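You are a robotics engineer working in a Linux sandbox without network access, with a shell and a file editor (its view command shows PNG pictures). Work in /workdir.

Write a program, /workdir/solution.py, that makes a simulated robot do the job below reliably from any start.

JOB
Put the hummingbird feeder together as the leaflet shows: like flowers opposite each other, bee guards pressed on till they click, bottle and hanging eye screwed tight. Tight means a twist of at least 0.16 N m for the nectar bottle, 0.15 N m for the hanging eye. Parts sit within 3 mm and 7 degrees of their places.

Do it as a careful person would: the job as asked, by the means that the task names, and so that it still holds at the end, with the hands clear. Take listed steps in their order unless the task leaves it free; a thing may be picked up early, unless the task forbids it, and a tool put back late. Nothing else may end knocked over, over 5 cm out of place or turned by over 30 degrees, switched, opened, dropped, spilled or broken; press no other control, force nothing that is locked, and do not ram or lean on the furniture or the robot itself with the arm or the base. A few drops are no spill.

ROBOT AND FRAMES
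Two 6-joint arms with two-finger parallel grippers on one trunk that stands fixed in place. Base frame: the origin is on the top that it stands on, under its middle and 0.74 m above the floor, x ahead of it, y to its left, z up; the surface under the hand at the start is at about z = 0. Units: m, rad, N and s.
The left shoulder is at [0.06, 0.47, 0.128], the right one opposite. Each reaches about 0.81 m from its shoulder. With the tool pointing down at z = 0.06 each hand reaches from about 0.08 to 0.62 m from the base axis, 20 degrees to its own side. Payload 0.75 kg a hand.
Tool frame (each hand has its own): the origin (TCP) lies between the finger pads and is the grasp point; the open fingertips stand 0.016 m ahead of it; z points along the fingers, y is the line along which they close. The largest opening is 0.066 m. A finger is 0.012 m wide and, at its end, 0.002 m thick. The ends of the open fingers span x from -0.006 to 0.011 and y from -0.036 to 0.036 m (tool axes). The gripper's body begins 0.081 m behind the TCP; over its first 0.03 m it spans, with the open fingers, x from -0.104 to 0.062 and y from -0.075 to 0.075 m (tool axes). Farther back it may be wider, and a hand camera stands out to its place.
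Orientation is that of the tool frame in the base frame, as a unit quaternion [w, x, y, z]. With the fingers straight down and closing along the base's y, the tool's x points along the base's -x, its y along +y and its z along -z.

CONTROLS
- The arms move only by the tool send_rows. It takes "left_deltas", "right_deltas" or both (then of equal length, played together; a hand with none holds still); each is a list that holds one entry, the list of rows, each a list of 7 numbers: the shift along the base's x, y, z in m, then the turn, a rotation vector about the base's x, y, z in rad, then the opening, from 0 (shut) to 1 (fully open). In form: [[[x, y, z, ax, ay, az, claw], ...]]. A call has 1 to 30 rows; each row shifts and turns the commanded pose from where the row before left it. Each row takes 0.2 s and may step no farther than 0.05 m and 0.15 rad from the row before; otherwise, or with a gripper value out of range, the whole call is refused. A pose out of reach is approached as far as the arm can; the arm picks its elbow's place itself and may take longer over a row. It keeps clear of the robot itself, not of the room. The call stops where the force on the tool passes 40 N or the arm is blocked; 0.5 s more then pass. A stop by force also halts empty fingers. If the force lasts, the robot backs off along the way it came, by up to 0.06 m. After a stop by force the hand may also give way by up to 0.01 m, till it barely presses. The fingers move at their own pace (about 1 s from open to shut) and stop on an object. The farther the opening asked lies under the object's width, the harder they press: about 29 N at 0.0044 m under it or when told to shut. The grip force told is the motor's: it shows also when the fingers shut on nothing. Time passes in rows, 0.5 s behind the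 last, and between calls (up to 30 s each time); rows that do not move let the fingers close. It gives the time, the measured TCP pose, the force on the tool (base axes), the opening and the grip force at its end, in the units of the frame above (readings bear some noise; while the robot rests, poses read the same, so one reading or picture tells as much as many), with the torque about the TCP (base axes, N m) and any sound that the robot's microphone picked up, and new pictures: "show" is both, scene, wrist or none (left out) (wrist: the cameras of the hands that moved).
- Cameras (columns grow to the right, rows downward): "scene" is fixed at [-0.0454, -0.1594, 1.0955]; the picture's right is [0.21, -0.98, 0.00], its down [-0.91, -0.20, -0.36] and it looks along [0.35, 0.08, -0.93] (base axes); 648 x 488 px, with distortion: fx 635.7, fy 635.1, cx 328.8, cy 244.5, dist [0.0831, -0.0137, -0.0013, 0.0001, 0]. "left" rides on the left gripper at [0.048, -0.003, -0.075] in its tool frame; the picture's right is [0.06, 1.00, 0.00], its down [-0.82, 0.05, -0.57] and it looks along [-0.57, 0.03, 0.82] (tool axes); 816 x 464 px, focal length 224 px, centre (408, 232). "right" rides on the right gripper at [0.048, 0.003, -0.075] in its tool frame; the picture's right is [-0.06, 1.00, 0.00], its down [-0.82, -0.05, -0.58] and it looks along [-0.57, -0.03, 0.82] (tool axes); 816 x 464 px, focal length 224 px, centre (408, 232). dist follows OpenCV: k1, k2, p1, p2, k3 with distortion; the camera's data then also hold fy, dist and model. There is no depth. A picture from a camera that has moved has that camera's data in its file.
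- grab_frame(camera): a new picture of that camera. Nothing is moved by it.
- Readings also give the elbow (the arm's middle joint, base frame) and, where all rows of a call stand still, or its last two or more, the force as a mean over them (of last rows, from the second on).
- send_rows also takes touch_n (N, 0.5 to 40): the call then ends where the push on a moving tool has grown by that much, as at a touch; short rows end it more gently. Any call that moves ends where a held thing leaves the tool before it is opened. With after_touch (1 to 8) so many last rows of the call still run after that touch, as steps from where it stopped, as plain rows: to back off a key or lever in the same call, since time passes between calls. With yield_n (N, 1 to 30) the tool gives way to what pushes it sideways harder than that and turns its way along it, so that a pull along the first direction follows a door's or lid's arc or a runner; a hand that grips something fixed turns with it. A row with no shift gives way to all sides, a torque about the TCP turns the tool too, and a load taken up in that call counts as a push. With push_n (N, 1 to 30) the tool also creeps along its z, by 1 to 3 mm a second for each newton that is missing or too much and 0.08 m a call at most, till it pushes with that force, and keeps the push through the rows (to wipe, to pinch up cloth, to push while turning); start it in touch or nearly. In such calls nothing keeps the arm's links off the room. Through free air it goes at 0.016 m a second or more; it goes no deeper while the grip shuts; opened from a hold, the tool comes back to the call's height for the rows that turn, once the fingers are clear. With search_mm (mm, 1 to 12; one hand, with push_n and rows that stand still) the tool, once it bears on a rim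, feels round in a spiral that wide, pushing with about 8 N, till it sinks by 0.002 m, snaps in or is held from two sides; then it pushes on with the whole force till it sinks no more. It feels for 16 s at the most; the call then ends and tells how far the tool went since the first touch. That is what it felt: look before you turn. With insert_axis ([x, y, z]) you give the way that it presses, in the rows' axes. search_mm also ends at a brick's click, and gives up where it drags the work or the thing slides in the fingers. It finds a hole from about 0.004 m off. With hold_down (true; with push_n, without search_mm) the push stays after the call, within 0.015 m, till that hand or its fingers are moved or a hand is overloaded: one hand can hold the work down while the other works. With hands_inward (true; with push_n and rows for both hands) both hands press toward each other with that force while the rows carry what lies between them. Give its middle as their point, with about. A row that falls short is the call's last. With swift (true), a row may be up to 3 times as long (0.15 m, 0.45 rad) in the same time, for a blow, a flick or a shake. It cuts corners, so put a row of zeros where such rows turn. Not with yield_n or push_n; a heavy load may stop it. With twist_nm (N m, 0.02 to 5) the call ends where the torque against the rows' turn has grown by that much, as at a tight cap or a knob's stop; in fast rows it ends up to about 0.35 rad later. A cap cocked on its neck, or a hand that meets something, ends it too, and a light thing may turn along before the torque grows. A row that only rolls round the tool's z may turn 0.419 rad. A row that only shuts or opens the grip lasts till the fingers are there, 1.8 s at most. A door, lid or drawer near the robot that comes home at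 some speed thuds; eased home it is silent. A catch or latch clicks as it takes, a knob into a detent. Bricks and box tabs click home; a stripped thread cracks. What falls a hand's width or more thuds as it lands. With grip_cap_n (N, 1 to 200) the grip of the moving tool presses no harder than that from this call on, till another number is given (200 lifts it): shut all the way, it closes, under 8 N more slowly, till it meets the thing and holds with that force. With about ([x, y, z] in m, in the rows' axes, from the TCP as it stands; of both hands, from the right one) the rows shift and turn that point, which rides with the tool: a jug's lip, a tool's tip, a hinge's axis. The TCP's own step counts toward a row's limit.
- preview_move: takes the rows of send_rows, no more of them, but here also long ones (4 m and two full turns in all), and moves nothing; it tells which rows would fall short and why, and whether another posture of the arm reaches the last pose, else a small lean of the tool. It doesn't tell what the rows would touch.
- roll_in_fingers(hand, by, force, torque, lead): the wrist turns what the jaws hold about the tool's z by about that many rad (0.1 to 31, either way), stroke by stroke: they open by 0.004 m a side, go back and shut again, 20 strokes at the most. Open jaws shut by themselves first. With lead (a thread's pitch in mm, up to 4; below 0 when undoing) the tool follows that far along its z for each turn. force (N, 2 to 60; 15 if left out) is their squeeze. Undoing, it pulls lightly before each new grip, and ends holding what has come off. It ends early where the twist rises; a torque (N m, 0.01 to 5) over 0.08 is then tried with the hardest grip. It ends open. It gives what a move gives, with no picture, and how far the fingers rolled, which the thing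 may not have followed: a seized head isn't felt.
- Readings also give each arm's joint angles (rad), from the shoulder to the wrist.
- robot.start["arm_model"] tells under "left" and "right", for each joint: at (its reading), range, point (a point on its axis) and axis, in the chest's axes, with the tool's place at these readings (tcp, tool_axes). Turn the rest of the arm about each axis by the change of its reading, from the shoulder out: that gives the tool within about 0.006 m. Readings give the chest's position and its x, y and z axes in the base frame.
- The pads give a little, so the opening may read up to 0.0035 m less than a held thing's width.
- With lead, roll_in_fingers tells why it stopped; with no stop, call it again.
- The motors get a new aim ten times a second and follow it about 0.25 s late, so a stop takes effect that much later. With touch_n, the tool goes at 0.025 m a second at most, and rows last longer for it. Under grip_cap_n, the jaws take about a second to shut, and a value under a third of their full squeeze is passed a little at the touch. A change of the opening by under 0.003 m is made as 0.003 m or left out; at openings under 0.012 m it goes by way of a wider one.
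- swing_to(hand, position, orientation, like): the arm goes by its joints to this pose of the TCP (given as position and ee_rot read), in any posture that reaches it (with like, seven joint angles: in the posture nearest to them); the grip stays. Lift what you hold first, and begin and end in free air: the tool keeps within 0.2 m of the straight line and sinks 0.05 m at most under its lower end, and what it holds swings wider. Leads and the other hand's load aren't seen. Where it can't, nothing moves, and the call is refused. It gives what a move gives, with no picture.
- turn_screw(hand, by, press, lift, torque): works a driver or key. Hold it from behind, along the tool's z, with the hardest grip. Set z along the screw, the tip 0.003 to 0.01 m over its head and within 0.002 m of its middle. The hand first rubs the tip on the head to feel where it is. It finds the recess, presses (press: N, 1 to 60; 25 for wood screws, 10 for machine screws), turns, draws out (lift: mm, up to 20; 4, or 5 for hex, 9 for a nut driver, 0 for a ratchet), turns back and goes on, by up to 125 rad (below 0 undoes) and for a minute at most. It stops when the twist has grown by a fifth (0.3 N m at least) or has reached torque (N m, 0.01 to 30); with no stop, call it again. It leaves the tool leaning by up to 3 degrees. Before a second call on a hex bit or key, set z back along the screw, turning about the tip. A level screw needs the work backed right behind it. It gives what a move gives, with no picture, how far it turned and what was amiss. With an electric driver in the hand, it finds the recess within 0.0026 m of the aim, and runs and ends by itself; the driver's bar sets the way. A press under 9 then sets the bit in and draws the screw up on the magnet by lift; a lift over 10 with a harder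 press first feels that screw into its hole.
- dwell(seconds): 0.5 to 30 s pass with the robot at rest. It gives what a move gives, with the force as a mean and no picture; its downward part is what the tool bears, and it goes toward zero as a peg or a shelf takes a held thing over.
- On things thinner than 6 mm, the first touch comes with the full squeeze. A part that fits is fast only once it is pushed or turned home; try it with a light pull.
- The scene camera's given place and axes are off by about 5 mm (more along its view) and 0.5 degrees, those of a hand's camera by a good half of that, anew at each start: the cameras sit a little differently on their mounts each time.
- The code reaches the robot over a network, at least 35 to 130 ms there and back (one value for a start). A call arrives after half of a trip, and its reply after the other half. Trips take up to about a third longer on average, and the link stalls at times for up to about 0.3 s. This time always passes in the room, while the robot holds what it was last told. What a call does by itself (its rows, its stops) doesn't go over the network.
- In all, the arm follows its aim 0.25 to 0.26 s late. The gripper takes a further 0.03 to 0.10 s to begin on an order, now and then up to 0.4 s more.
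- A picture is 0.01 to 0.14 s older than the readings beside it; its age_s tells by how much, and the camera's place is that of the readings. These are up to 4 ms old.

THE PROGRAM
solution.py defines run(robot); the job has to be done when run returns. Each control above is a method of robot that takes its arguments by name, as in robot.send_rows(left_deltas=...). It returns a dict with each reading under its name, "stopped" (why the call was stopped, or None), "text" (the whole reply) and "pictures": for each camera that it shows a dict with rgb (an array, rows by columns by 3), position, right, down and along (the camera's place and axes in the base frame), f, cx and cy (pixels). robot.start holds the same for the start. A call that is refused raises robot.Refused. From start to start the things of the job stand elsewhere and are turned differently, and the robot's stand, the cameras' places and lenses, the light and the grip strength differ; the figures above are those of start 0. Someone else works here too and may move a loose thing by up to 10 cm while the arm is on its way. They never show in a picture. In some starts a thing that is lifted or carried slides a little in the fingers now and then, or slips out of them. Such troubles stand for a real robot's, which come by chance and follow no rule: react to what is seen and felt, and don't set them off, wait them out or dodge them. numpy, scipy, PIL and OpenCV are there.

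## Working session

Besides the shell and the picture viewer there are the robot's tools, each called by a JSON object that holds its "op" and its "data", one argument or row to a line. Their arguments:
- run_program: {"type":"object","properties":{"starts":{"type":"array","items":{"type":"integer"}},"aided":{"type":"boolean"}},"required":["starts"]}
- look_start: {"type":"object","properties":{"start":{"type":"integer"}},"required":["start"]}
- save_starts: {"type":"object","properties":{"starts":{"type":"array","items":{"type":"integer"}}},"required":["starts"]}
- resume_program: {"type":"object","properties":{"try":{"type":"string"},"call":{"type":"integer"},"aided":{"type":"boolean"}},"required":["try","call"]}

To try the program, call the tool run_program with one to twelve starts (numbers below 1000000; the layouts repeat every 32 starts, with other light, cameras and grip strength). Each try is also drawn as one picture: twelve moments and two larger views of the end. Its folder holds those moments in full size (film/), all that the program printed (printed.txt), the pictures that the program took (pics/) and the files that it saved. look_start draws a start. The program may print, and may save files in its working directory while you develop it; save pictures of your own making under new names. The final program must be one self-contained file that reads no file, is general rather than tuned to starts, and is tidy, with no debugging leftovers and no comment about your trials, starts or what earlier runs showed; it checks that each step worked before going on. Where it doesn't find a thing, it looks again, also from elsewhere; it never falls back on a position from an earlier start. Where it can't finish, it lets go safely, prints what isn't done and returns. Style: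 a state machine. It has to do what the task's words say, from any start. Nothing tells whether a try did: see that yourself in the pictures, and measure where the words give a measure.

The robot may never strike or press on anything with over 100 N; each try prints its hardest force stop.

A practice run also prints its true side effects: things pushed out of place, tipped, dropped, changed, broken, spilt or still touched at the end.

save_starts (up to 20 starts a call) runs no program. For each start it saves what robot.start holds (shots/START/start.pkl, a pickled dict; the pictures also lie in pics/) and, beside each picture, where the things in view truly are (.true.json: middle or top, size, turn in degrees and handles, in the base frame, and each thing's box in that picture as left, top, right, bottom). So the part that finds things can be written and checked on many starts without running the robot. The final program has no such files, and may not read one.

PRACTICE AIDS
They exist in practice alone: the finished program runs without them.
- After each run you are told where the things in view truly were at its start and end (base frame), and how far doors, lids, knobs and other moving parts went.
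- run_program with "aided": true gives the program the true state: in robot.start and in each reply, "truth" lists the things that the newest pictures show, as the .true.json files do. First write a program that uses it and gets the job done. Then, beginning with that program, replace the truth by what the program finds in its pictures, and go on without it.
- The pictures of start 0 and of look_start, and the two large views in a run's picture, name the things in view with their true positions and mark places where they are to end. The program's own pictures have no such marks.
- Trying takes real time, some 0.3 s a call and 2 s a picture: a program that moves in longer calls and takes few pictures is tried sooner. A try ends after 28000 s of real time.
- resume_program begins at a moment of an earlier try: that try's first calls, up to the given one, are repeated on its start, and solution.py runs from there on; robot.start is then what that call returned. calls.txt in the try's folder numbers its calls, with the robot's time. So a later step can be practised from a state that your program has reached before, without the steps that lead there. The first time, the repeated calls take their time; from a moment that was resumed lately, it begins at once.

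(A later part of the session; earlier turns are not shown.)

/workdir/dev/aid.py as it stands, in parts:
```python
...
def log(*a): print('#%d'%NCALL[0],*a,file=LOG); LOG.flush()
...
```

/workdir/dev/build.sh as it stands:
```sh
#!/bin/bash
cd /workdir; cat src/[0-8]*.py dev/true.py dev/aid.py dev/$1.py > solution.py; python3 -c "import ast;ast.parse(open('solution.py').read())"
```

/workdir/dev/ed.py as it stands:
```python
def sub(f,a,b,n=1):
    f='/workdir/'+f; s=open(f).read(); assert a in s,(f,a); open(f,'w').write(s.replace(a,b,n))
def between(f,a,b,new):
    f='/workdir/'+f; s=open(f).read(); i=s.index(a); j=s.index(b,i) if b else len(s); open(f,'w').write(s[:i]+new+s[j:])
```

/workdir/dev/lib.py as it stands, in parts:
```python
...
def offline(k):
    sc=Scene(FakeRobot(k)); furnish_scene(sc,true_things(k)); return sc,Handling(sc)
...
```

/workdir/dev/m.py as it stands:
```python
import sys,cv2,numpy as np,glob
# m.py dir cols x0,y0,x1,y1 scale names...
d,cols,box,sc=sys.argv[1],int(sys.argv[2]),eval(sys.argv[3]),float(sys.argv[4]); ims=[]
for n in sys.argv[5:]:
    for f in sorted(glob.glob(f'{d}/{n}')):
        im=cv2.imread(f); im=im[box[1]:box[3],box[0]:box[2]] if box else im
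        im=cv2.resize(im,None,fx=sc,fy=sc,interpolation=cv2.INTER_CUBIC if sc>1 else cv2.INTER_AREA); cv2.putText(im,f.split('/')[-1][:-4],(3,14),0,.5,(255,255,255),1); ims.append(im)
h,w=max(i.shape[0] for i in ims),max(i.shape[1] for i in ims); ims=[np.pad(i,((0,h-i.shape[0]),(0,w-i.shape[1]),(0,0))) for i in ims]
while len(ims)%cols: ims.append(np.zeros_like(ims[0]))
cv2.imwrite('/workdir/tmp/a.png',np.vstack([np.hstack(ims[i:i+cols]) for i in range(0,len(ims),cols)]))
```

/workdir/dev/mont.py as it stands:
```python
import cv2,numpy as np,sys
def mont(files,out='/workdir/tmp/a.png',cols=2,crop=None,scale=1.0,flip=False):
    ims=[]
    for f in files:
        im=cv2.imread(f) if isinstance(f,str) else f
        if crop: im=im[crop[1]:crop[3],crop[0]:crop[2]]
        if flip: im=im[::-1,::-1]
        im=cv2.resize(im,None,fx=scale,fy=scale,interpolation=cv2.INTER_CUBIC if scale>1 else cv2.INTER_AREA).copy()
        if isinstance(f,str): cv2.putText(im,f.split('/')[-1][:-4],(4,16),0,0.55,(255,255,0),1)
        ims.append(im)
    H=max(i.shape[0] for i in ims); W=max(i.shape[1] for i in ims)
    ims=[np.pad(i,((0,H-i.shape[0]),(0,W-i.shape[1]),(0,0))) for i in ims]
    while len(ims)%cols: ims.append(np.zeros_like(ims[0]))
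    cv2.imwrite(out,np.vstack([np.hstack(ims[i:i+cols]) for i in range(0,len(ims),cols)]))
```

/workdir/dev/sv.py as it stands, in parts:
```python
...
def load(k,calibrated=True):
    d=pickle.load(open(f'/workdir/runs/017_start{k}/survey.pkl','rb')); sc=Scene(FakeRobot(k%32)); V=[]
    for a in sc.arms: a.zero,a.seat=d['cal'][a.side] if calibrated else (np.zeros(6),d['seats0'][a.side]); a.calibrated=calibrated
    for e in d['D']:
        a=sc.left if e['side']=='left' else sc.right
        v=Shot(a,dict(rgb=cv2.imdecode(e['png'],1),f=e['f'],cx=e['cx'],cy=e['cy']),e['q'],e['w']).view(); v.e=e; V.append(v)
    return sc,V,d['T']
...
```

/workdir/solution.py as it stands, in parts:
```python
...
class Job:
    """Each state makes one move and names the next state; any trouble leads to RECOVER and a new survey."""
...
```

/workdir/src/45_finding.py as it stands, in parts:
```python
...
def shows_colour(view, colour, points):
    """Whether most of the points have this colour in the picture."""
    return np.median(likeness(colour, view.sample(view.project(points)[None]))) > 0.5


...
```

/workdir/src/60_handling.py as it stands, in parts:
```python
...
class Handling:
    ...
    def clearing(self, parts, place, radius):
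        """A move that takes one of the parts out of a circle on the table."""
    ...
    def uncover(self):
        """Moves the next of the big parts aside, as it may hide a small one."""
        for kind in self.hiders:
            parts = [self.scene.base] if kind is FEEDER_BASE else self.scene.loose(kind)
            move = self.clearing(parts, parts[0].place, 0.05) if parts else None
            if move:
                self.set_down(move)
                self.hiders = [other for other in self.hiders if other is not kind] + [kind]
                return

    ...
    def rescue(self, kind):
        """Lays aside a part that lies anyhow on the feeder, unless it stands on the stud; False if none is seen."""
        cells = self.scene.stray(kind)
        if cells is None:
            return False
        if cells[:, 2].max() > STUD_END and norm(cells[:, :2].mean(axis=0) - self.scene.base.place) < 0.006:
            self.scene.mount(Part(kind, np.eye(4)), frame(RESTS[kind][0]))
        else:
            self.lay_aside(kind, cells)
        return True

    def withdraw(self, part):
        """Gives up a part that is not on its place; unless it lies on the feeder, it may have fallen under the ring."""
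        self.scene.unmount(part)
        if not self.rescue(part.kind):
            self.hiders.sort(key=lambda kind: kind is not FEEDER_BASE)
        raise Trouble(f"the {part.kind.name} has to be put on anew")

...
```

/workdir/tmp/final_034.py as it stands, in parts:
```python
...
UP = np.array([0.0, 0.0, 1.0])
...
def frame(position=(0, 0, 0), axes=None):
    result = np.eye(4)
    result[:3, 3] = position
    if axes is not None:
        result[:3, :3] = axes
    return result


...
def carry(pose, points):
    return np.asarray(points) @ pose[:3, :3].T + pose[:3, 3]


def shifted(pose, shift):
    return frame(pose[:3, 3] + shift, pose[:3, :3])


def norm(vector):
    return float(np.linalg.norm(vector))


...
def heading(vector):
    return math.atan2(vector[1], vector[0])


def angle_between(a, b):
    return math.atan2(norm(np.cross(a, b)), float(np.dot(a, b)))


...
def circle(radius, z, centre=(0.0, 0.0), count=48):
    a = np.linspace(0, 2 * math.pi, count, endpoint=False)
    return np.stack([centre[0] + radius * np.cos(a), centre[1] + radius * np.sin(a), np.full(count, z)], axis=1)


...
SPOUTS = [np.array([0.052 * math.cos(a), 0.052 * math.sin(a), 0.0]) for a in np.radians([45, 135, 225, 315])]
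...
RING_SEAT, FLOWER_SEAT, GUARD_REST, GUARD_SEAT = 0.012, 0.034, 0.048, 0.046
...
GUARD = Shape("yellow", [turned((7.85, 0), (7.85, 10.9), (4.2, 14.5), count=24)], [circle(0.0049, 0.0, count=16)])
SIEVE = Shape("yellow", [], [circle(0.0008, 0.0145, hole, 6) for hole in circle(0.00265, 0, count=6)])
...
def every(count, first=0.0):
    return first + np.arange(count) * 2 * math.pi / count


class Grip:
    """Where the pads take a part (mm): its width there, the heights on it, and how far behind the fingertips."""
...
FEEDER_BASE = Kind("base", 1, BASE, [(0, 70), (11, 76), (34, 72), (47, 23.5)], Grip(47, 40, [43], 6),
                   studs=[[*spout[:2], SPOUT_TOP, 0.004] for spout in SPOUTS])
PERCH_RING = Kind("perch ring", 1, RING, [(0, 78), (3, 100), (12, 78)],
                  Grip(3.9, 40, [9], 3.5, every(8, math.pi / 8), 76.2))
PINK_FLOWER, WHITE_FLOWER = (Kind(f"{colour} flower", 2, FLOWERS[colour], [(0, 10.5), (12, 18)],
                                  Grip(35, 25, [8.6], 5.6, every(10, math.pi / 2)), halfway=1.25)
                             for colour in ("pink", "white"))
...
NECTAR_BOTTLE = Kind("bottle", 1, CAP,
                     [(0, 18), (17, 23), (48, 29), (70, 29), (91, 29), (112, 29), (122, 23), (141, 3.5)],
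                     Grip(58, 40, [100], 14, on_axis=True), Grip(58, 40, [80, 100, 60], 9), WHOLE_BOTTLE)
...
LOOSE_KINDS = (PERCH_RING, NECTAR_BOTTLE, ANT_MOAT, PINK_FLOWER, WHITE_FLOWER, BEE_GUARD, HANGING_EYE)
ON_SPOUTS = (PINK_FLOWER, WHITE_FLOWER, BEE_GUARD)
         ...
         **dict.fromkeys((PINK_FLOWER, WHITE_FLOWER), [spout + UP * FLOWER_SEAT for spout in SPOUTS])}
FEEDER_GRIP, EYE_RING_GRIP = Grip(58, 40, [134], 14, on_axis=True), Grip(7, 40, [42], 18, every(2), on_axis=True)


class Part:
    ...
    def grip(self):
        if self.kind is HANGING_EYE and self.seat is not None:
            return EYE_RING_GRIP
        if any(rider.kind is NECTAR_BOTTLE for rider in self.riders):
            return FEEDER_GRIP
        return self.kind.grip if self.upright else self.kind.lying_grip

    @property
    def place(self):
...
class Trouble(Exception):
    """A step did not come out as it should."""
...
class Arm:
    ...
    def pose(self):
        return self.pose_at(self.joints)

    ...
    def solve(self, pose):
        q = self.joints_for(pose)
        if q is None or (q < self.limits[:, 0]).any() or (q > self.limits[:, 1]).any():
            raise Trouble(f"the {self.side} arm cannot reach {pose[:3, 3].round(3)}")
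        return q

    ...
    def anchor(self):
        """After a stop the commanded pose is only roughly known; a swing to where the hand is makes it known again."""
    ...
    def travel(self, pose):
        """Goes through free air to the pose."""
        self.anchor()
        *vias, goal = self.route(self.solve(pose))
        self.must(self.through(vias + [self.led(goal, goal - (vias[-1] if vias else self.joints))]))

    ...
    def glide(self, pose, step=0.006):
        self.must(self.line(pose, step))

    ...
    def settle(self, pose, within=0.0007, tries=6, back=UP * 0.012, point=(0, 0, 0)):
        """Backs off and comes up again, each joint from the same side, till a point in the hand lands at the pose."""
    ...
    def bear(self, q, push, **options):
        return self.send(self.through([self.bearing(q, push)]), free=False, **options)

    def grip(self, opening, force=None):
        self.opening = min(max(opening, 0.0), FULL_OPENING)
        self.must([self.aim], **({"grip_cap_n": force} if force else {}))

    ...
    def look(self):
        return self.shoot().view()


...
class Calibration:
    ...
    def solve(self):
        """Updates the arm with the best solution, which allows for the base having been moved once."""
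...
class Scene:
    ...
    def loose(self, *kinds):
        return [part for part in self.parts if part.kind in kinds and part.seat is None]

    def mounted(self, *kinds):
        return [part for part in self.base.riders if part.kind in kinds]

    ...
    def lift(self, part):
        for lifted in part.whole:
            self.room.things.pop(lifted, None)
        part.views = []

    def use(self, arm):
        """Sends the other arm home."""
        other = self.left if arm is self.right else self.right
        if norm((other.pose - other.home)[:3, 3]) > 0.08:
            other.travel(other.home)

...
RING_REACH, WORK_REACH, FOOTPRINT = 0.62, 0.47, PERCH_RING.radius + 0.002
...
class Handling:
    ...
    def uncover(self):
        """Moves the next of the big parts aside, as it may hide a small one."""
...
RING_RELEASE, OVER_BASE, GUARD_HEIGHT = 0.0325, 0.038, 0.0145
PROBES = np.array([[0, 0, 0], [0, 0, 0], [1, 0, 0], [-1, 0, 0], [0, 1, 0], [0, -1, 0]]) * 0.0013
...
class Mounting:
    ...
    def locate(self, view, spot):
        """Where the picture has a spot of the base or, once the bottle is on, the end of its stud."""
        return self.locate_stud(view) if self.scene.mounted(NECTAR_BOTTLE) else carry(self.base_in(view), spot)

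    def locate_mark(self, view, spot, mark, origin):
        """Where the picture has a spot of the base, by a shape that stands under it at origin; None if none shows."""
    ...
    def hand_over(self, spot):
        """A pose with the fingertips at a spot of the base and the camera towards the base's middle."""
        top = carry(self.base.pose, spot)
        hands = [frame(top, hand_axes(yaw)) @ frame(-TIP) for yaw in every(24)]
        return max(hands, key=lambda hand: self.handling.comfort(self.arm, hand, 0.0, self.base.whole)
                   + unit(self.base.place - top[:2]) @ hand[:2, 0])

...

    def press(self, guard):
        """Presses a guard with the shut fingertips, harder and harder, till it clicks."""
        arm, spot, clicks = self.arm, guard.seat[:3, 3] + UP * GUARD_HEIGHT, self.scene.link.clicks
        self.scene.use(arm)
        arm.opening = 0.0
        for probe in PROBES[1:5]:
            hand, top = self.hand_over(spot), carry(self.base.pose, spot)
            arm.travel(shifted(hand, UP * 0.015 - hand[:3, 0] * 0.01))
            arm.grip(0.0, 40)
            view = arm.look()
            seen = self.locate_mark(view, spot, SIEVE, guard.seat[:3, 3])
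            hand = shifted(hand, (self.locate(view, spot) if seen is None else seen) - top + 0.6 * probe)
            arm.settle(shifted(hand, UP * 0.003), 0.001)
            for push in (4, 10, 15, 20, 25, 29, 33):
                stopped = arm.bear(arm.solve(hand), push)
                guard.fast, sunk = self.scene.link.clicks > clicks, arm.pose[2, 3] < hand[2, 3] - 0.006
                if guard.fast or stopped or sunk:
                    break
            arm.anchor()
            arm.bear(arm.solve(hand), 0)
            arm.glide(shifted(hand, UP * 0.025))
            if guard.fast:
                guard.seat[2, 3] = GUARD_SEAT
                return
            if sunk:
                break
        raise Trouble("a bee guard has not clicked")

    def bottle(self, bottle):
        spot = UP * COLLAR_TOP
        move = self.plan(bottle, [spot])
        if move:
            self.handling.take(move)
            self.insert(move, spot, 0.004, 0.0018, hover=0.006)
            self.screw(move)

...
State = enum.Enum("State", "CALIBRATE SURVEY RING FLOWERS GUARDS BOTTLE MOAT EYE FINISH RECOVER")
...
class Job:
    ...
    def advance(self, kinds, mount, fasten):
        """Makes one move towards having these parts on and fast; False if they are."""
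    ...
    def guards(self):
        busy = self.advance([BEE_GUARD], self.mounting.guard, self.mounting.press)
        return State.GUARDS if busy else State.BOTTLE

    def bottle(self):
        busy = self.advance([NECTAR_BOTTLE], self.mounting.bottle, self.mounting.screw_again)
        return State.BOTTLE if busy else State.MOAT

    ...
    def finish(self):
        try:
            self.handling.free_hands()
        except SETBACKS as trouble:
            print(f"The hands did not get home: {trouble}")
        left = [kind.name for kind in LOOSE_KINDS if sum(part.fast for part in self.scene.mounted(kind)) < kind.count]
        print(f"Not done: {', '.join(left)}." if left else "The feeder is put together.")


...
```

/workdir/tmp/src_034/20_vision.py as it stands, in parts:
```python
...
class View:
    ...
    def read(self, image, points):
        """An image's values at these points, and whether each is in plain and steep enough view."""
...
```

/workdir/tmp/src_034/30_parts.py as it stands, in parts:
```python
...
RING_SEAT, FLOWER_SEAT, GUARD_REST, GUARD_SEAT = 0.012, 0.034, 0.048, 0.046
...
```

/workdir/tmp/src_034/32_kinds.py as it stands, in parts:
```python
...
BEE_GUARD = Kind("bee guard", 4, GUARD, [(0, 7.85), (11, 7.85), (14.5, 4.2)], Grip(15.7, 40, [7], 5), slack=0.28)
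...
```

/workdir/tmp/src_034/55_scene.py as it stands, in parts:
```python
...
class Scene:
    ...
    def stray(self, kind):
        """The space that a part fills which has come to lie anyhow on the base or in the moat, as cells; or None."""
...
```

View /workdir/runs/037_start254/film.png

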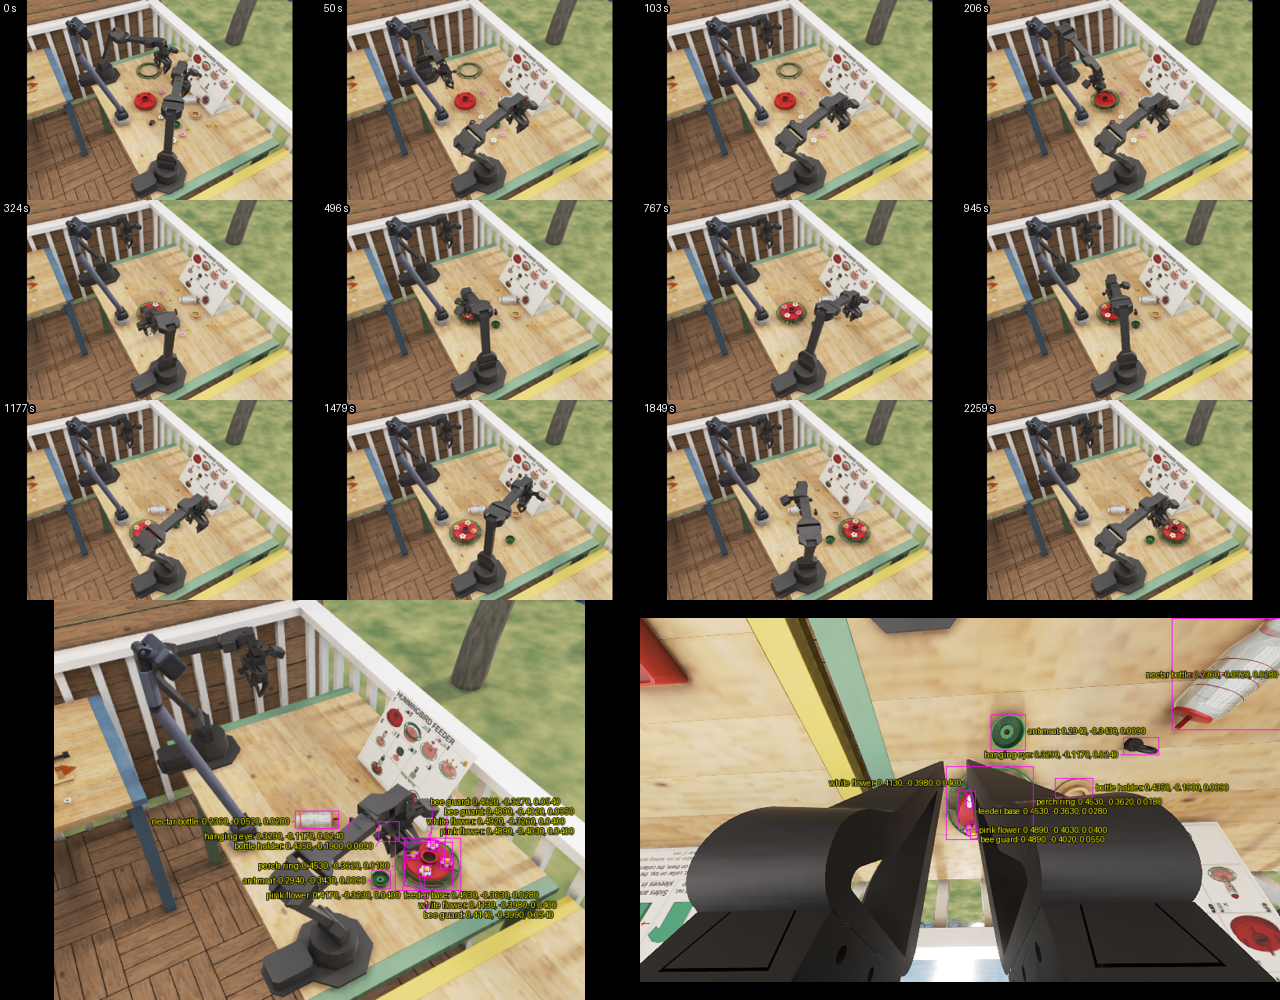

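```bash
cd /workdir && sed -n 449,456p runs/037_start254/log.txt | cut -c1-200; grep -E "^#87[2-7] " runs/037_start254/texts.txt | cut -c1-190; python3 - <<'E'
import pickle
S=pickle.load(open('/workdir/runs/037_start254/rec.pkl','rb'))['SHOTS']
for n in sorted(S):
    if n in (562,868,871,959,978,1137) or n>1230:
        print(n,[([round(c*1000) for c in o['centre'][:2]],o['foot_top_z']) for o in S[n]['truth'] or [] if o['name'].startswith('bee')])
E
cat > tmp/p.py <<'E'
exec(open('/workdir/dev/ed.py').read())
import glob
F={f.split('/')[-1][:2]:'src/'+f.split('/')[-1] for f in glob.glob('/workdir/src/*.py')}
sub(F['60'],'''            move = self.clearing(parts, parts[0].place, 0.05) if parts else None
''','''            moves = (self.clearing(parts, part.place, radius) for part in parts for radius in (kind.radius + 0.025, 0.05))
            move = next(filter(None, moves), None)
''')
sub(F['60'],'''        """Lays aside a part that lies anyhow on the feeder, unless it stands on the stud; False if none is seen."""
        cells = self.scene.stray(kind)
        if cells is None:
''','''        """Lays aside a part that lies anyhow on the feeder, unless it stands on the stud; False if none is on it."""
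        cells = self.scene.stray(kind)
        if cells is None or kind is BEE_GUARD and cells[:, 2].max() < FLOWER_SEAT:
''')
E
python3 tmp/p.py; awk 'length>120' src/*.py; sed -n '/def uncover/,/def pinch/p' src/60*; cat dev/dry2.sh; sed -n 1,40p dev/true.py
```

```text
#868 TAKE base right [  76.1 -168.7] -> [ 455. -360.    0.] tilts 0 0
#870      fit base 0.99/182 [4.2 0.2 0.3] [ 0.1 -0.3 -8. ]
#870   seen [  80.3 -168.4] T(83 -168 z0 yaw-87 tilt0)
#872      fit base 0.88/196 [-0.3 -0.2  0.5] [-0.1 -0.4 -0.7]
#872   seen [  80.  -168.6] T(83 -168 z0 yaw-87 tilt0)
#874     settled 2 [-0.1  0.3 -0. ]
#877    ! heard: pop | stopped in row 8 (right hand): the force on the tool passed its limit at 45 N (the readings are from after the stop); the commanded pose is now the measured one
#877 TROUBLE the right arm was stopped: stopped in row 8 (right hand): the force on the tool passed its limit at 45 N (the readings are from after the stop); the commanded pose is now the measured one
#872 grab_frame {'camera': 'right'} [0.0839, -0.161, 0.0753] [-0.9, 2.1, 6.3] [-0.22, -0.08, 0.06] 0.0657 0.1 []
#873 send_rows {'right_deltas': 8} [0.0777, -0.1598, 0.0644] [1.8, 2.5, 5.7] [-0.27, -0.08, 0.05] 0.0657 0.1 []
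#874 send_rows {'right_deltas': 8} [0.081, -0.16, 0.0641] [0.6, 1.9, 5.8] [-0.3, -0.03, 0.08] 0.0657 0.1 []
#875 send_rows {'right_deltas': 5} [0.0843, -0.1598, 0.0592] [-0.3, 0.6, 38.0] [-1.92, -0.43, -0.24] 0.0659 0.5 []
#876 send_rows {'right_deltas': 8} [0.0826, -0.1605, 0.0583] [0.9, -0.8, 33.5] [-1.64, -0.45, -0.18] 0.0659 0.4 []
#877 send_rows {'right_deltas': 8} [0.084, -0.1579, 0.0577] [0.0, 2.5, 8.2] [-0.26, -0.29, 0.02] 0.0659 0.8 ['heard: pop', 'stopped in row 8 (right hand): the force on the tool passed its li
562 [([160, 1], [0.046, 0.061]), ([128, -102], [0.0, 0.015]), ([221, -85], [0.046, 0.061]), ([234, -11], [0.046, 0.061])]
868 [([44, -133], [0.046, 0.061]), ([130, -95], [0.0, 0.015]), ([122, -204], [0.046, 0.061]), ([119, -129], [0.046, 0.061])]
959 [([44, -132], [0.046, 0.061]), ([130, -95], [0.0, 0.015]), ([123, -203], [0.048, 0.062]), ([119, -128], [0.046, 0.061])]
978 []
1137 [([418, -322], [0.046, 0.061]), ([440, -410], [0.031, 0.052]), ([494, -396], [0.048, 0.062]), ([493, -320], [0.046, 0.061])]
1232 [([419, -323], [0.046, 0.061]), ([416, -397], [0.05, 0.066]), ([492, -400], [0.048, 0.062]), ([494, -325], [0.046, 0.061])]
1235 [([418, -323], [0.046, 0.061]), ([415, -398], [0.048, 0.062]), ([490, -401], [0.048, 0.062]), ([493, -326], [0.046, 0.061])]
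1238 [([418, -323], [0.046, 0.061]), ([415, -398], [0.048, 0.062]), ([490, -401], [0.048, 0.062]), ([493, -326], [0.046, 0.061])]
            moves = (self.clearing(parts, part.place, radius) for part in parts for radius in (kind.radius + 0.025, 0.05))
    def uncover(self):
        """Moves the next of the big parts aside, as it may hide a small one."""
        for kind in self.hiders:
            parts = [self.scene.base] if kind is FEEDER_BASE else self.scene.loose(kind)
            moves = (self.clearing(parts, part.place, radius) for part in parts for radius in (kind.radius + 0.025, 0.05))
            move = next(filter(None, moves), None)
            if move:
                self.set_down(move)
                self.hiders = [other for other in self.hiders if other is not kind] + [kind]
                return

    def pinch(self, cells, without):
(timeout 570 python3 dry.py $1 "range(0,32,2)" $2 > ../tmp/d0.txt 2>&1 &  timeout 570 python3 dry.py $1 "range(1,32,2)" $2 > ../tmp/d1.txt 2>&1; wait); cat ../tmp/d0.txt ../tmp/d1.txt | cut -c1-230

KINDS={'feeder base':FEEDER_BASE,'perch ring':PERCH_RING,'pink flower':PINK_FLOWER,'white flower':WHITE_FLOWER,'bee guard':BEE_GUARD,'nectar bottle':NECTAR_BOTTLE,'ant moat':ANT_MOAT,'hanging eye':HANGING_EYE}
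def true_pose(o):
    k=KINDS[o['name']]; yaw=math.radians(o['yaw']); t=math.radians(o['tilt']); c=np.array(o['centre'])
    if t<.3: return frame([*c[:2],o['foot_top_z'][0]],about_z(yaw))
    R=about_z(yaw-math.pi/2)@about_y(t)@about_z(math.pi/2) if k is HANGING_EYE else about_z(yaw)@about_y(t)
    return frame(c-R@k.middle,R)
def furnish_scene(sc,T):
    sc.room.things={}; sc.parts=[]
    for o in T:
        c=np.array(o['centre']); d=np.array([math.cos(math.radians(o['yaw'])),math.sin(math.radians(o['yaw']))]); n=o['name']
        if n=='leaflet': sc.room.things[n]=[(*(c[:2]+d*s+np.array([-d[1],d[0]])*t),.035,h) for s in np.linspace(-.19,.19,14) for t,h in ((-.062,.06),(-.04,.12),(-.02,.18),(0,.27))]
        elif n=='bottle holder': sc.room.things[n]=[(*c[:2],.04,.017)]
        else:
            p=Part(KINDS[n],true_pose(o)); sc.parts.append(p); sc.note(p,p.pose)
            if p.kind is FEEDER_BASE: sc.base=p
```

```bash
cd /workdir && grep -n -i "click\|heard\|pop" src/*.py | cut -c1-170; echo; grep -h -o "heard: [a-z, ]*" runs/03[1-7]*/log.txt runs/029*/log.txt | sort | uniq -c; grep -n "heard:.*pop" runs/02[6-9]*/log.txt runs/03*/log.txt | cut -c1-120; sed -n '/^class Link/,/^class /p' src/40_arm* | head -50; python3 dev/m.py runs/037_start254/pics 3 "(208,0,608,330)" 1.3 $(python3 - <<'E'
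import pickle,glob,os
d=pickle.load(open('/workdir/runs/037_start254/rec.pkl','rb'))
names=sorted((os.path.basename(f) for f in glob.glob('/workdir/runs/037_start254/pics/*.png') if not os.path.basename(f).startswith('000')),key=lambda f:int(f.split('_')[0]))
M=dict(zip(sorted(d['SHOTS']),names)); print(M[870],M[872],M[min(n for n in M if n>962)])
E
)
```

```text
src/40_arm.py:320:    """Keeps the robot's newest readings, and counts the clicks that it hears."""
src/40_arm.py:323:        self.robot, self.reply, self.clicks = robot, dict(robot.start), 0
src/40_arm.py:331:        heard = [line for line in reply["text"].splitlines() if line.startswith("heard")]
src/40_arm.py:332:        self.clicks += any("snap" in line or "click" in line for line in heard)
src/55_scene.py:49:            self.room.things.pop(lifted, None)
src/55_scene.py:217:        holder = self.room.things.pop("holder", None)
src/70_mounting.py:219:            clicks = self.scene.link.clicks
src/70_mounting.py:222:            clicked = self.scene.link.clicks > clicks
src/70_mounting.py:223:            self.release(move, frame([*spot[:2], GUARD_SEAT if clicked else GUARD_REST]), clicked)
src/70_mounting.py:226:        """Presses a guard with the shut fingertips, harder and harder, till it clicks."""
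src/70_mounting.py:227:        arm, spot, clicks = self.arm, guard.seat[:3, 3] + UP * GUARD_HEIGHT, self.scene.link.clicks
src/70_mounting.py:244:                guard.fast, sunk = self.scene.link.clicks > clicks, arm.pose[2, 3] < hand[2, 3] - 0.006
src/70_mounting.py:255:        raise Trouble("a bee guard has not clicked")

      1 heard: pop 
    262 heard: snap
      2 heard: snap 
runs/037_start254/log.txt:455:#877    ! heard: pop | stopped in row 8 (right hand): the force on the tool passed its lim
class Link:
    """Keeps the robot's newest readings, and counts the clicks that it hears."""

    def __init__(self, robot):
        self.robot, self.reply, self.clicks = robot, dict(robot.start), 0

    def call(self, name, **arguments):
        try:
            reply = getattr(self.robot, name)(**arguments)
        except self.robot.Refused as refusal:
            raise Trouble(f"{name} was refused: {refusal}") from refusal
        self.reply.update(reply)
        heard = [line for line in reply["text"].splitlines() if line.startswith("heard")]
        self.clicks += any("snap" in line or "click" in line for line in heard)
        return reply
```

View /workdir/tmp/a.png

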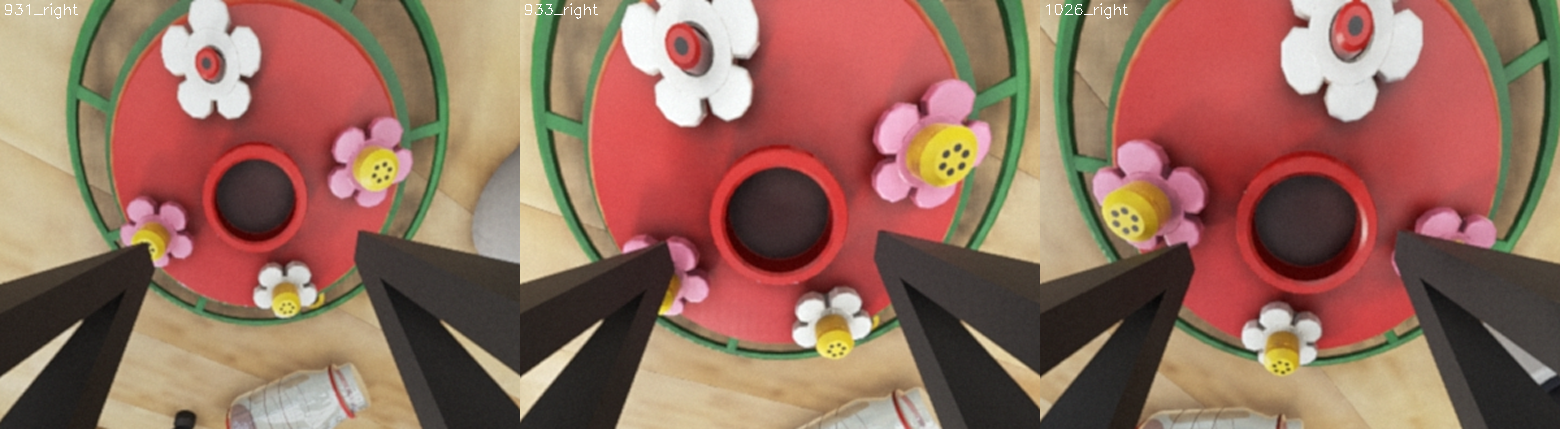

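```bash
cd /workdir && for s in 253 250 245 254; do ls -l --time-style=+%H:%M runs/037_start$s/film.png | awk '{print $6,$7}'; done; ls -l --time-style=+%H:%M runs/036_start*/film.png | awk '{printf "%s ",$6}'; echo; ls -l --time-style=+%H:%M tmp/final_034.py | awk '{print $6}'
cat > tmp/p.py <<'E'
exec(open('/workdir/dev/ed.py').read())
import glob
F={f.split('/')[-1][:2]:'src/'+f.split('/')[-1] for f in glob.glob('/workdir/src/*.py')}
sub(F['60'],'''            moves = (self.clearing(parts, part.place, radius) for part in parts for radius in (kind.radius + 0.025, 0.05))
            move = next(filter(None, moves), None)
''','''            radii = (FOOTPRINT, 0.05) if kind is FEEDER_BASE else (0.05,) * len(parts)
            move = next(filter(None, (self.clearing(parts, parts[0].place, radius) for radius in radii)), None)
''')
sub(F['32'],'''Grip(7, 40, [42], 18, every(2), on_axis=True)
''','''Grip(7, 40, [42], 18, every(2), on_axis=True)
BETWEEN_SPOUTS_GRIP = Grip(47, 40, [43], 6, every(4))
''')
sub(F['32'],'''            return FEEDER_GRIP
''','''            return FEEDER_GRIP
        if any(rider.kind in ON_SPOUTS for rider in self.riders):
            return BETWEEN_SPOUTS_GRIP
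''')
sub(F['40'],'''and counts the clicks that it hears."""''','''and counts the clicks that it hears, less those undone by a pop."""''')
sub(F['40'],'''        self.clicks += any("snap" in line or "click" in line for line in heard)
''','''        self.clicks += any("snap" in line or "click" in line for line in heard) - any("pop" in line for line in heard)
''')
between(F['70'],'''    def press(self, guard):''','''    def bottle(self, bottle):''','''    def clicks_on(self, guard, probes):
        """Presses a guard with the shut fingertips, harder and harder; gives whether it has clicked."""
        arm, spot, clicks = self.arm, guard.seat[:3, 3] + UP * GUARD_HEIGHT, self.scene.link.clicks
        self.scene.use(arm)
        arm.opening = 0.0
        for probe in probes:
            hand, top = self.hand_over(spot), carry(self.base.pose, spot)
            arm.travel(shifted(hand, UP * 0.015 - hand[:3, 0] * 0.01))
            arm.grip(0.0, 40)
            view = arm.look()
            seen = self.locate_mark(view, spot, SIEVE, guard.seat[:3, 3])
            if seen is None:
                seen = self.locate(view, spot)
                if not shows_colour(view, GUARD.colour, seen + circle(0.004, 0.0)):
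                    self.handling.withdraw(guard)
            hand = shifted(hand, seen - top + 0.6 * probe)
            arm.settle(shifted(hand, UP * 0.003), 0.001)
            for push in (4, 10, 15, 20, 25, 29, 33):
                stopped = arm.bear(arm.solve(hand), push)
                clicked, sunk = self.scene.link.clicks > clicks, arm.pose[2, 3] < hand[2, 3] - 0.006
                if clicked or stopped or sunk:
                    break
            if clicked:
                guard.fast, guard.seat[2, 3] = True, GUARD_SEAT
            arm.anchor()
            arm.bear(arm.solve(hand), 0)
            arm.glide(shifted(hand, UP * 0.025))
            if clicked or sunk:
                return clicked
        return False

    def press(self, guard):
        if not self.clicks_on(guard, PROBES[1:5]):
            raise Trouble("a bee guard has not clicked")

    def press_again(self):
        """While a guard that was heard to pop off has not clicked anew, presses one after the other."""
        for guard in self.scene.mounted(BEE_GUARD):
            if self.scene.link.clicks < BEE_GUARD.count and not self.scene.mounted(NECTAR_BOTTLE):
                self.clicks_on(guard, PROBES[:1])

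''')
sub(F['80'],'''        busy = self.advance([BEE_GUARD], self.mounting.guard, self.mounting.press)
        return State.GUARDS if busy else State.BOTTLE
''','''        if self.advance([BEE_GUARD], self.mounting.guard, self.mounting.press):
            return State.GUARDS
        self.mounting.press_again()
        return State.BOTTLE
''')
sub(F['80'],'''        left = [kind.name for kind in LOOSE_KINDS if sum(part.fast for part in self.scene.mounted(kind)) < kind.count]
''','''        done = {kind: sum(part.fast for part in self.scene.mounted(kind)) for kind in LOOSE_KINDS}
        done[BEE_GUARD] = min(done[BEE_GUARD], self.scene.link.clicks)
        left = [kind.name for kind in LOOSE_KINDS if done[kind] < kind.count]
''')
E
python3 tmp/p.py; awk 'length>120' src/*.py; diff -r tmp/src_034 src | grep -c '^[<>]'
cat > dev/uc.py <<'E'
exec(open('/workdir/dev/lib.py').read())
import time
for k in map(int,sys.argv[1:]):
    sc,h=offline(k); sc.parts.remove(sc.base)
    def mount(kind,seats):
        for p,s in zip(sc.loose(kind),seats): sc.lift(p); sc.mount(p,frame(s))
    mount(PERCH_RING,[UP*RING_SEAT]); S=[s+UP*FLOWER_SEAT for s in SPOUTS]; mount(PINK_FLOWER,S[::2]); mount(WHITE_FLOWER,S[1::2]); mount(BEE_GUARD,[s+UP*GUARD_SEAT for s in SPOUTS[:3]])
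    got=[]; h.set_down=got.append; h.hiders.sort(key=lambda kind: kind is not FEEDER_BASE); t=time.time(); h.uncover()
    m=got[0] if got else None
    print(k,m and (m.part.kind.name,m.arm.side,'moved %d mm'%(1000*norm(m.goal[:2,3]-m.part.place)),'closing %d deg'%round(math.degrees(heading(m.grasp[:3,1]))),'lean %d'%round(math.degrees(angle_between(m.grasp[:3,2],-UP)))),'%.1fs'%(time.time()-t))
E
(timeout 250 python3 dev/uc.py 0 2 4 6 8 10 12 14 & timeout 250 python3 dev/uc.py 21 26 27 28 29 30 31 1; wait)
```

```text
00:00 runs/037_start253/film.png
00:00 runs/037_start250/film.png
00:00 runs/037_start245/film.png
00:00 runs/037_start254/film.png
00:00 00:00 00:00 00:00 00:00 00:00 00:00 00:00 00:00 00:00 00:00 00:00 
03:45
79
21 ('base', 'right', 'moved 219 mm', 'closing 180 deg', 'lean 0') 0.1s
26 ('base', 'right', 'moved 333 mm', 'closing -90 deg', 'lean 0') 0.0s
27 ('base', 'right', 'moved 339 mm', 'closing 90 deg', 'lean 0') 0.0s
28 ('base', 'right', 'moved 217 mm', 'closing 90 deg', 'lean 0') 0.0s
29 ('base', 'right', 'moved 219 mm', 'closing 90 deg', 'lean 0') 0.0s
30 ('base', 'right', 'moved 486 mm', 'closing -90 deg', 'lean 12') 0.0s
31 ('base', 'left', 'moved 215 mm', 'closing -90 deg', 'lean 12') 0.1s
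1 ('base', 'right', 'moved 214 mm', 'closing 0 deg', 'lean 0') 0.1s
0 ('base', 'right', 'moved 169 mm', 'closing 180 deg', 'lean 0') 0.1s
2 ('base', 'right', 'moved 447 mm', 'closing 0 deg', 'lean 0') 0.0s
4 ('bottle', 'right', 'moved 180 mm', 'closing 90 deg', 'lean 70') 0.9s
6 ('bottle', 'right', 'moved 277 mm', 'closing -90 deg', 'lean 50') 0.9s
8 ('base', 'right', 'moved 221 mm', 'closing 0 deg', 'lean 0') 0.0s
10 ('base', 'right', 'moved 214 mm', 'closing 90 deg', 'lean 12') 0.1s
12 ('base', 'right', 'moved 215 mm', 'closing 0 deg', 'lean 0') 0.1s
14 ('base', 'left', 'moved 222 mm', 'closing 90 deg', 'lean 0') 0.1s
```

```bash
cd /workdir && sed 's/^import time/import time; BETWEEN_SPOUTS_GRIP=FEEDER_BASE.grip/' dev/uc.py > tmp/uc_old.py && timeout 100 python3 tmp/uc_old.py 4 6 0
cat > dev/e17.py <<'E'

STEP=[0]
def _bottle(self):
    STEP[0]+=1
    if STEP[0]<=2:
        self.handling.hiders.sort(key=lambda kind: kind is not FEEDER_BASE); log('FORCED UNCOVER'); self.handling.uncover(); return State.GUARDS
    if STEP[0]==3:
        log('FAKE POP',self.scene.link.clicks); self.scene.link.clicks-=1; return State.GUARDS
    self.scene.link.clicks+=1; log('CLICKS',self.scene.link.clicks); self.scene.right.travel(self.mounting.hand_over(UP*0.15)); self.scene.right.look()
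    return State.FINISH
Job.bottle=_bottle
E
bash dev/build.sh e17
```

```text
4 ('bottle', 'right', 'moved 180 mm', 'closing 90 deg', 'lean 70') 1.1s
6 ('bottle', 'right', 'moved 277 mm', 'closing -90 deg', 'lean 50') 1.1s
0 ('base', 'right', 'moved 169 mm', 'closing 165 deg', 'lean 0') 0.4s
```

{"op": "run_program", "data": {
  "starts": [253,255,250],
  "aided": true
}}

```text
start 253: the program ran to its end; ended at 750 s after 498 calls; force stops 4, the hardest at 40 N; side effects: none; picture: runs/038_start253/film.png
truly, at the start (base frame, m): feeder base middle [0.336, -0.014, 0.028], turned -85.0 degrees; perch ring middle [0.386, 0.304, 0.006], turned 13.0 degrees; white flower middle [0.306, -0.176, 0.006], turned -90.0 degrees; pink flower middle [0.201, -0.159, 0.006], turned 145.0 degrees; white flower middle [0.247, -0.328, 0.006], turned -147.0 degrees; pink flower middle [0.471, -0.011, 0.006], turned -170.0 degrees; bee guard middle [0.33, -0.241, 0.007], turned -14.0 degrees; bee guard middle [0.409, -0.309, 0.007], turned 126.0 degrees; bee guard middle [0.398, -0.361, 0.007], turned -6.0 degrees; bee guard middle [0.318, -0.439, 0.007], turned -64.0 degrees; nectar bottle middle [0.253, -0.417, 0.029], turned -171.0 degrees; hanging eye middle [0.332, 0.128, 0.008], turned 49.0 degrees; leaflet middle [0.635, 0.002, 0.133], turned -89.0 degrees; bottle holder middle [0.435, -0.19, 0.009], turned -90.0 degrees
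truly, at the end (base frame, m): feeder base middle [0.298, -0.117, 0.028], turned -85.0 degrees; perch ring middle [0.298, -0.116, 0.018], turned 5.0 degrees; white flower middle [0.339, -0.15, 0.04], turned 86.0 degrees; pink flower middle [0.331, -0.075, 0.04], turned 135.0 degrees; white flower middle [0.258, -0.084, 0.04], turned -64.0 degrees; pink flower middle [0.264, -0.158, 0.04], turned 179.0 degrees; ant moat middle [0.106, -0.067, 0.009], turned 84.0 degrees; bee guard middle [0.258, -0.083, 0.054], turned 123.0 degrees; bee guard middle [0.264, -0.158, 0.054], turned -40.0 degrees; bee guard middle [0.332, -0.076, 0.054], turned 6.0 degrees; bee guard middle [0.339, -0.151, 0.054], turned -20.0 degrees; nectar bottle middle [0.253, -0.417, 0.029], turned -171.0 degrees; hanging eye middle [0.332, 0.128, 0.008], turned 49.0 degrees; bottle holder middle [0.435, -0.19, 0.009], turned -90.0 degrees
FLOWERS: the white flower is not where it was
Not done: bottle, ant moat, hanging eye.

start 255: the program ran to its end; ended at 753 s after 536 calls; force stops 2, the hardest at 40 N; side effects: none; picture: runs/038_start255/film.png
truly, at the start (base frame, m): feeder base middle [0.384, 0.023, 0.028], turned 94.0 degrees; perch ring middle [0.27, 0.349, 0.006], turned -107.0 degrees; white flower middle [0.243, 0.178, 0.006], turned 135.0 degrees; pink flower middle [0.234, -0.004, 0.006], turned -119.0 degrees; white flower middle [0.566, -0.282, 0.006], turned 57.0 degrees; pink flower middle [0.174, -0.173, 0.006], turned -163.0 degrees; ant moat middle [0.388, -0.419, 0.009], turned -138.0 degrees; bee guard middle [0.137, -0.001, 0.007], turned 87.0 degrees; bee guard middle [0.266, -0.06, 0.007], turned -14.0 degrees; bee guard middle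 [0.421, -0.28, 0.007], turned -141.0 degrees; bee guard middle [0.364, -0.313, 0.007], turned -93.0 degrees; nectar bottle middle [0.327, -0.183, 0.029], turned 20.0 degrees; hanging eye middle [0.406, 0.142, 0.008], turned 75.0 degrees; bottle holder middle [0.435, -0.19, 0.009], turned -90.0 degrees; leaflet middle [0.625, 0.024, 0.133], turned -92.0 degrees
truly, at the end (base frame, m): feeder base middle [0.459, -0.342, 0.028], turned 94.0 degrees; perch ring middle [0.461, -0.342, 0.018], turned 139.0 degrees; white flower middle [0.495, -0.301, 0.04], turned 34.0 degrees; pink flower middle [0.5, -0.375, 0.04], turned 85.0 degrees; pink flower middle [0.419, -0.308, 0.04], turned -165.0 degrees; ant moat middle [0.267, -0.314, 0.009], turned -103.0 degrees; bee guard middle [0.494, -0.302, 0.054], turned -57.0 degrees; nectar bottle middle [0.327, -0.183, 0.029], turned 20.0 degrees; hanging eye middle [0.406, 0.142, 0.008], turned 75.0 degrees; bottle holder middle [0.435, -0.19, 0.009], turned -90.0 degrees
FLOWERS: the base is not where it was
GUARDS: the bee guard is not where it was
Not done: bottle, ant moat, hanging eye.

start 250: the program ran to its end; ended at 767 s after 509 calls; force stops 4, the hardest at 43 N; side effects: none; picture: runs/038_start250/film.png
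truly, at the start (base frame, m): feeder base middle [0.295, 0.018, 0.028], turned 1.0 degrees; perch ring middle [0.305, 0.282, 0.006], turned 102.0 degrees; white flower middle [0.293, -0.354, 0.006], turned -112.0 degrees; white flower middle [0.414, -0.477, 0.006], turned -143.0 degrees; pink flower middle [0.273, -0.279, 0.006], turned -97.0 degrees; ant moat middle [0.537, -0.287, 0.009], turned 19.0 degrees; bee guard middle [0.162, -0.246, 0.007], turned 43.0 degrees; bee guard middle [0.415, -0.391, 0.007], turned 176.0 degrees; bee guard middle [0.375, -0.263, 0.007], turned 69.0 degrees; bee guard middle [0.454, -0.124, 0.007], turned -178.0 degrees; nectar bottle middle [0.277, -0.165, 0.029], turned 6.0 degrees; hanging eye middle [0.469, -0.002, 0.008], turned -13.0 degrees; leaflet middle [0.629, -0.013, 0.133], turned -89.0 degrees; bottle holder middle [0.435, -0.19, 0.009], turned -90.0 degrees
truly, at the end (base frame, m): feeder base middle [0.286, -0.124, 0.028], turned -31.0 degrees; perch ring middle [0.286, -0.125, 0.018], turned -32.0 degrees; white flower middle [0.275, -0.073, 0.04], turned -25.0 degrees; pink flower middle [0.236, -0.137, 0.04], turned 34.0 degrees; white flower middle [0.298, -0.177, 0.04], turned -161.0 degrees; pink flower middle [0.337, -0.111, 0.04], turned 140.0 degrees; ant moat middle [0.537, -0.287, 0.009], turned 19.0 degrees; bee guard middle [0.338, -0.112, 0.054], turned -57.0 degrees; bee guard middle [0.274, -0.073, 0.054], turned -82.0 degrees; bee guard middle [0.299, -0.176, 0.054], turned 19.0 degrees; bee guard middle [0.235, -0.137, 0.054], turned 75.0 degrees; nectar bottle middle [0.073, -0.195, 0.029], turned 75.0 degrees; hanging eye middle [0.469, -0.002, 0.008], turned -13.0 degrees; bottle holder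 middle [0.435, -0.19, 0.009], turned -90.0 degrees
FLOWERS: the white flower is not where it was
FLOWERS: the base is not where it was
Not done: bottle, ant moat, hanging eye.
```

```bash
cd /workdir && cat src/[0-8]*.py > solution.py; for s in 253 255 250; do echo "== $s"; sed -n '/FORCED UNCOVER/,$p' runs/038_start$s/log.txt | grep -E "TAKE|FORCED|FAKE|CLICKS|TROUBLE|!|held" | cut -c1-120; python3 - $s <<'E'
import pickle,sys
S=pickle.load(open(f'/workdir/runs/038_start{sys.argv[1]}/rec.pkl','rb'))['SHOTS']
n=max(S); print(n,[o['foot_top_z'][0] for o in S[n]['truth'] or [] if o['name'].startswith('bee')])
E
done; sed -n '/FAKE POP/,$p' runs/038_start253/log.txt | grep -E "bear|!" | head -11 | cut -c1-130
```

```text
== 253
#398 FORCED UNCOVER
#398 TAKE base right [ 277.1 -110.3] -> [ 470. -345.    0.] tilts 0 0
#407   held [ 0.1 -0.1 -2.2] w 0.0484 27.2 T(270 -109 z20 yaw-83 tilt1)
#416 FORCED UNCOVER
#416 TAKE base right [ 470.5 -344.1] -> [ 305. -120.    0.] tilts 0 0
#426   held [ 0.3 -0.  -3.5] w 0.0484 26.5 T(466 -341 z21 yaw-85 tilt0)
#436 FAKE POP 4
#447    ! stopped in row 1 (right hand): the force on the tool passed its limit at 40 N (the readings are from after the
#461    ! stopped in row 1 (right hand): the force on the tool passed its limit at 40 N (the readings are from after the
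#474    ! stopped in row 1 (right hand): the force on the tool passed its limit at 40 N (the readings are from after the
#489    ! stopped in row 1 (right hand): the force on the tool passed its limit at 40 N (the readings are from after the
#492 CLICKS 4
494 [0.046, 0.046, 0.046, 0.046]
== 255
#441 FORCED UNCOVER
#441 TAKE base right [ 471.1 -418.8] -> [215. -75.   0.] tilts 0 0
#450   held [-0.1 -0.2 -2.9] w 0.0483 32.7 T(477 -415 z20 yaw93 tilt1)
#457 FORCED UNCOVER
#457 TAKE base right [215.1 -75.4] -> [ 455. -345.    0.] tilts 0 0
#466   held [-0.2 -0.4 -1.5] w 0.0483 33.0 T(216 -79 z22 yaw94 tilt0)
#476 FAKE POP 4
#487    ! stopped in row 1 (right hand): the force on the tool passed its limit at 40 N (the readings are from after the
#530 CLICKS 4
532 [0.046, 0.046, 0.046, 0.046]
== 250
#412 FORCED UNCOVER
#412 TAKE base right [ 304.7 -106. ] -> [ 410. -345.    0.] tilts 0 0
#421   held [ 0.3  0.  -2. ] w 0.0474 32.3 T(299 -110 z21 yaw-31 tilt1)
#431 FORCED UNCOVER
#431 TAKE base right [ 410.1 -345. ] -> [ 290. -120.    0.] tilts 0 0
#440   held [ 0.1 -0.1 -3.1] w 0.0474 31.5 T(402 -349 z22 yaw-31 tilt0)
#447 FAKE POP 4
#458    ! stopped in row 1 (right hand): the force on the tool passed its limit at 40 N (the readings are from after the
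#472    ! stopped in row 1 (right hand): the force on the tool passed its limit at 40 N (the readings are from after the
#486    ! stopped in row 1 (right hand): the force on the tool passed its limit at 42 N (the readings are from after the
#500    ! stopped in row 1 (right hand): the force on the tool passed its limit at 43 N (the readings are from after the
#503 CLICKS 4
505 [0.046, 0.046, 0.046, 0.046]
#442     bear 4 [ 345.7 -156.    77.4] roll 1.63 lag 0.005 [-2.3 -0.3  9.1] -0.04 0.0
#443     bear 10 [ 345.8 -156.    77.3] roll 1.63 lag 0.006 [ 2.5  2.8 15. ] 0.01 0.0
#444     bear 15 [ 345.9 -156.2   77.2] roll 1.63 lag 0.004 [ 0.3 -0.4 18.5] -0.06 0.0
#445     bear 20 [ 345.9 -156.2   77.2] roll 1.63 lag 0.002 [ 4.8  3.5 24.9] 0.01 0.0
#446     bear 25 [ 345.9 -156.3   77.1] roll 1.63 lag 0.008 [10.6 10.5 33.1] -0.05 0.0
#447    ! stopped in row 1 (right hand): the force on the tool passed its limit at 40 N (the readings are from after the stop); th
#447     bear 29 [ 345.7 -156.2   77.3] roll 1.63 lag 0.005 [0.8 0.8 2.5] 0.01 0.0
#449     bear 0 [ 345.8 -156.5   77.4] roll 1.62 lag 0.012 [0.4 3.7 1.2] -0.05 0.0
#456     bear 4 [262.8 -82.4  76.1] roll -1.26 lag 0.008 [ 2.5  2.7 10. ] -0.04 0.0
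#457     bear 10 [262.8 -82.4  76. ] roll -1.25 lag 0.006 [-1.4 -3.3 14.1] -0.04 0.0
#458     bear 15 [263.  -82.4  76. ] roll -1.25 lag -0.003 [ 6.8  8.9 23.5] -0.04 0.0
```

```bash
cd /workdir && cat src/[0-8]*.py > solution.py && cp solution.py tmp/final_039.py && cp -r src tmp/src_039 && python3 -c "import solution; print(solution.run)" && (python3 -m pyflakes solution.py 2>&1 | head -5); grep -c "" solution.py; grep -n "truth\|open(\|pickle" solution.py; md5sum solution.py
```

```text
<function run at 0x7f2152362a20>
python3.13: No module named pyflakes
2438
b3bdbd84205e8092e8136b5cc9750b5a  solution.py
```

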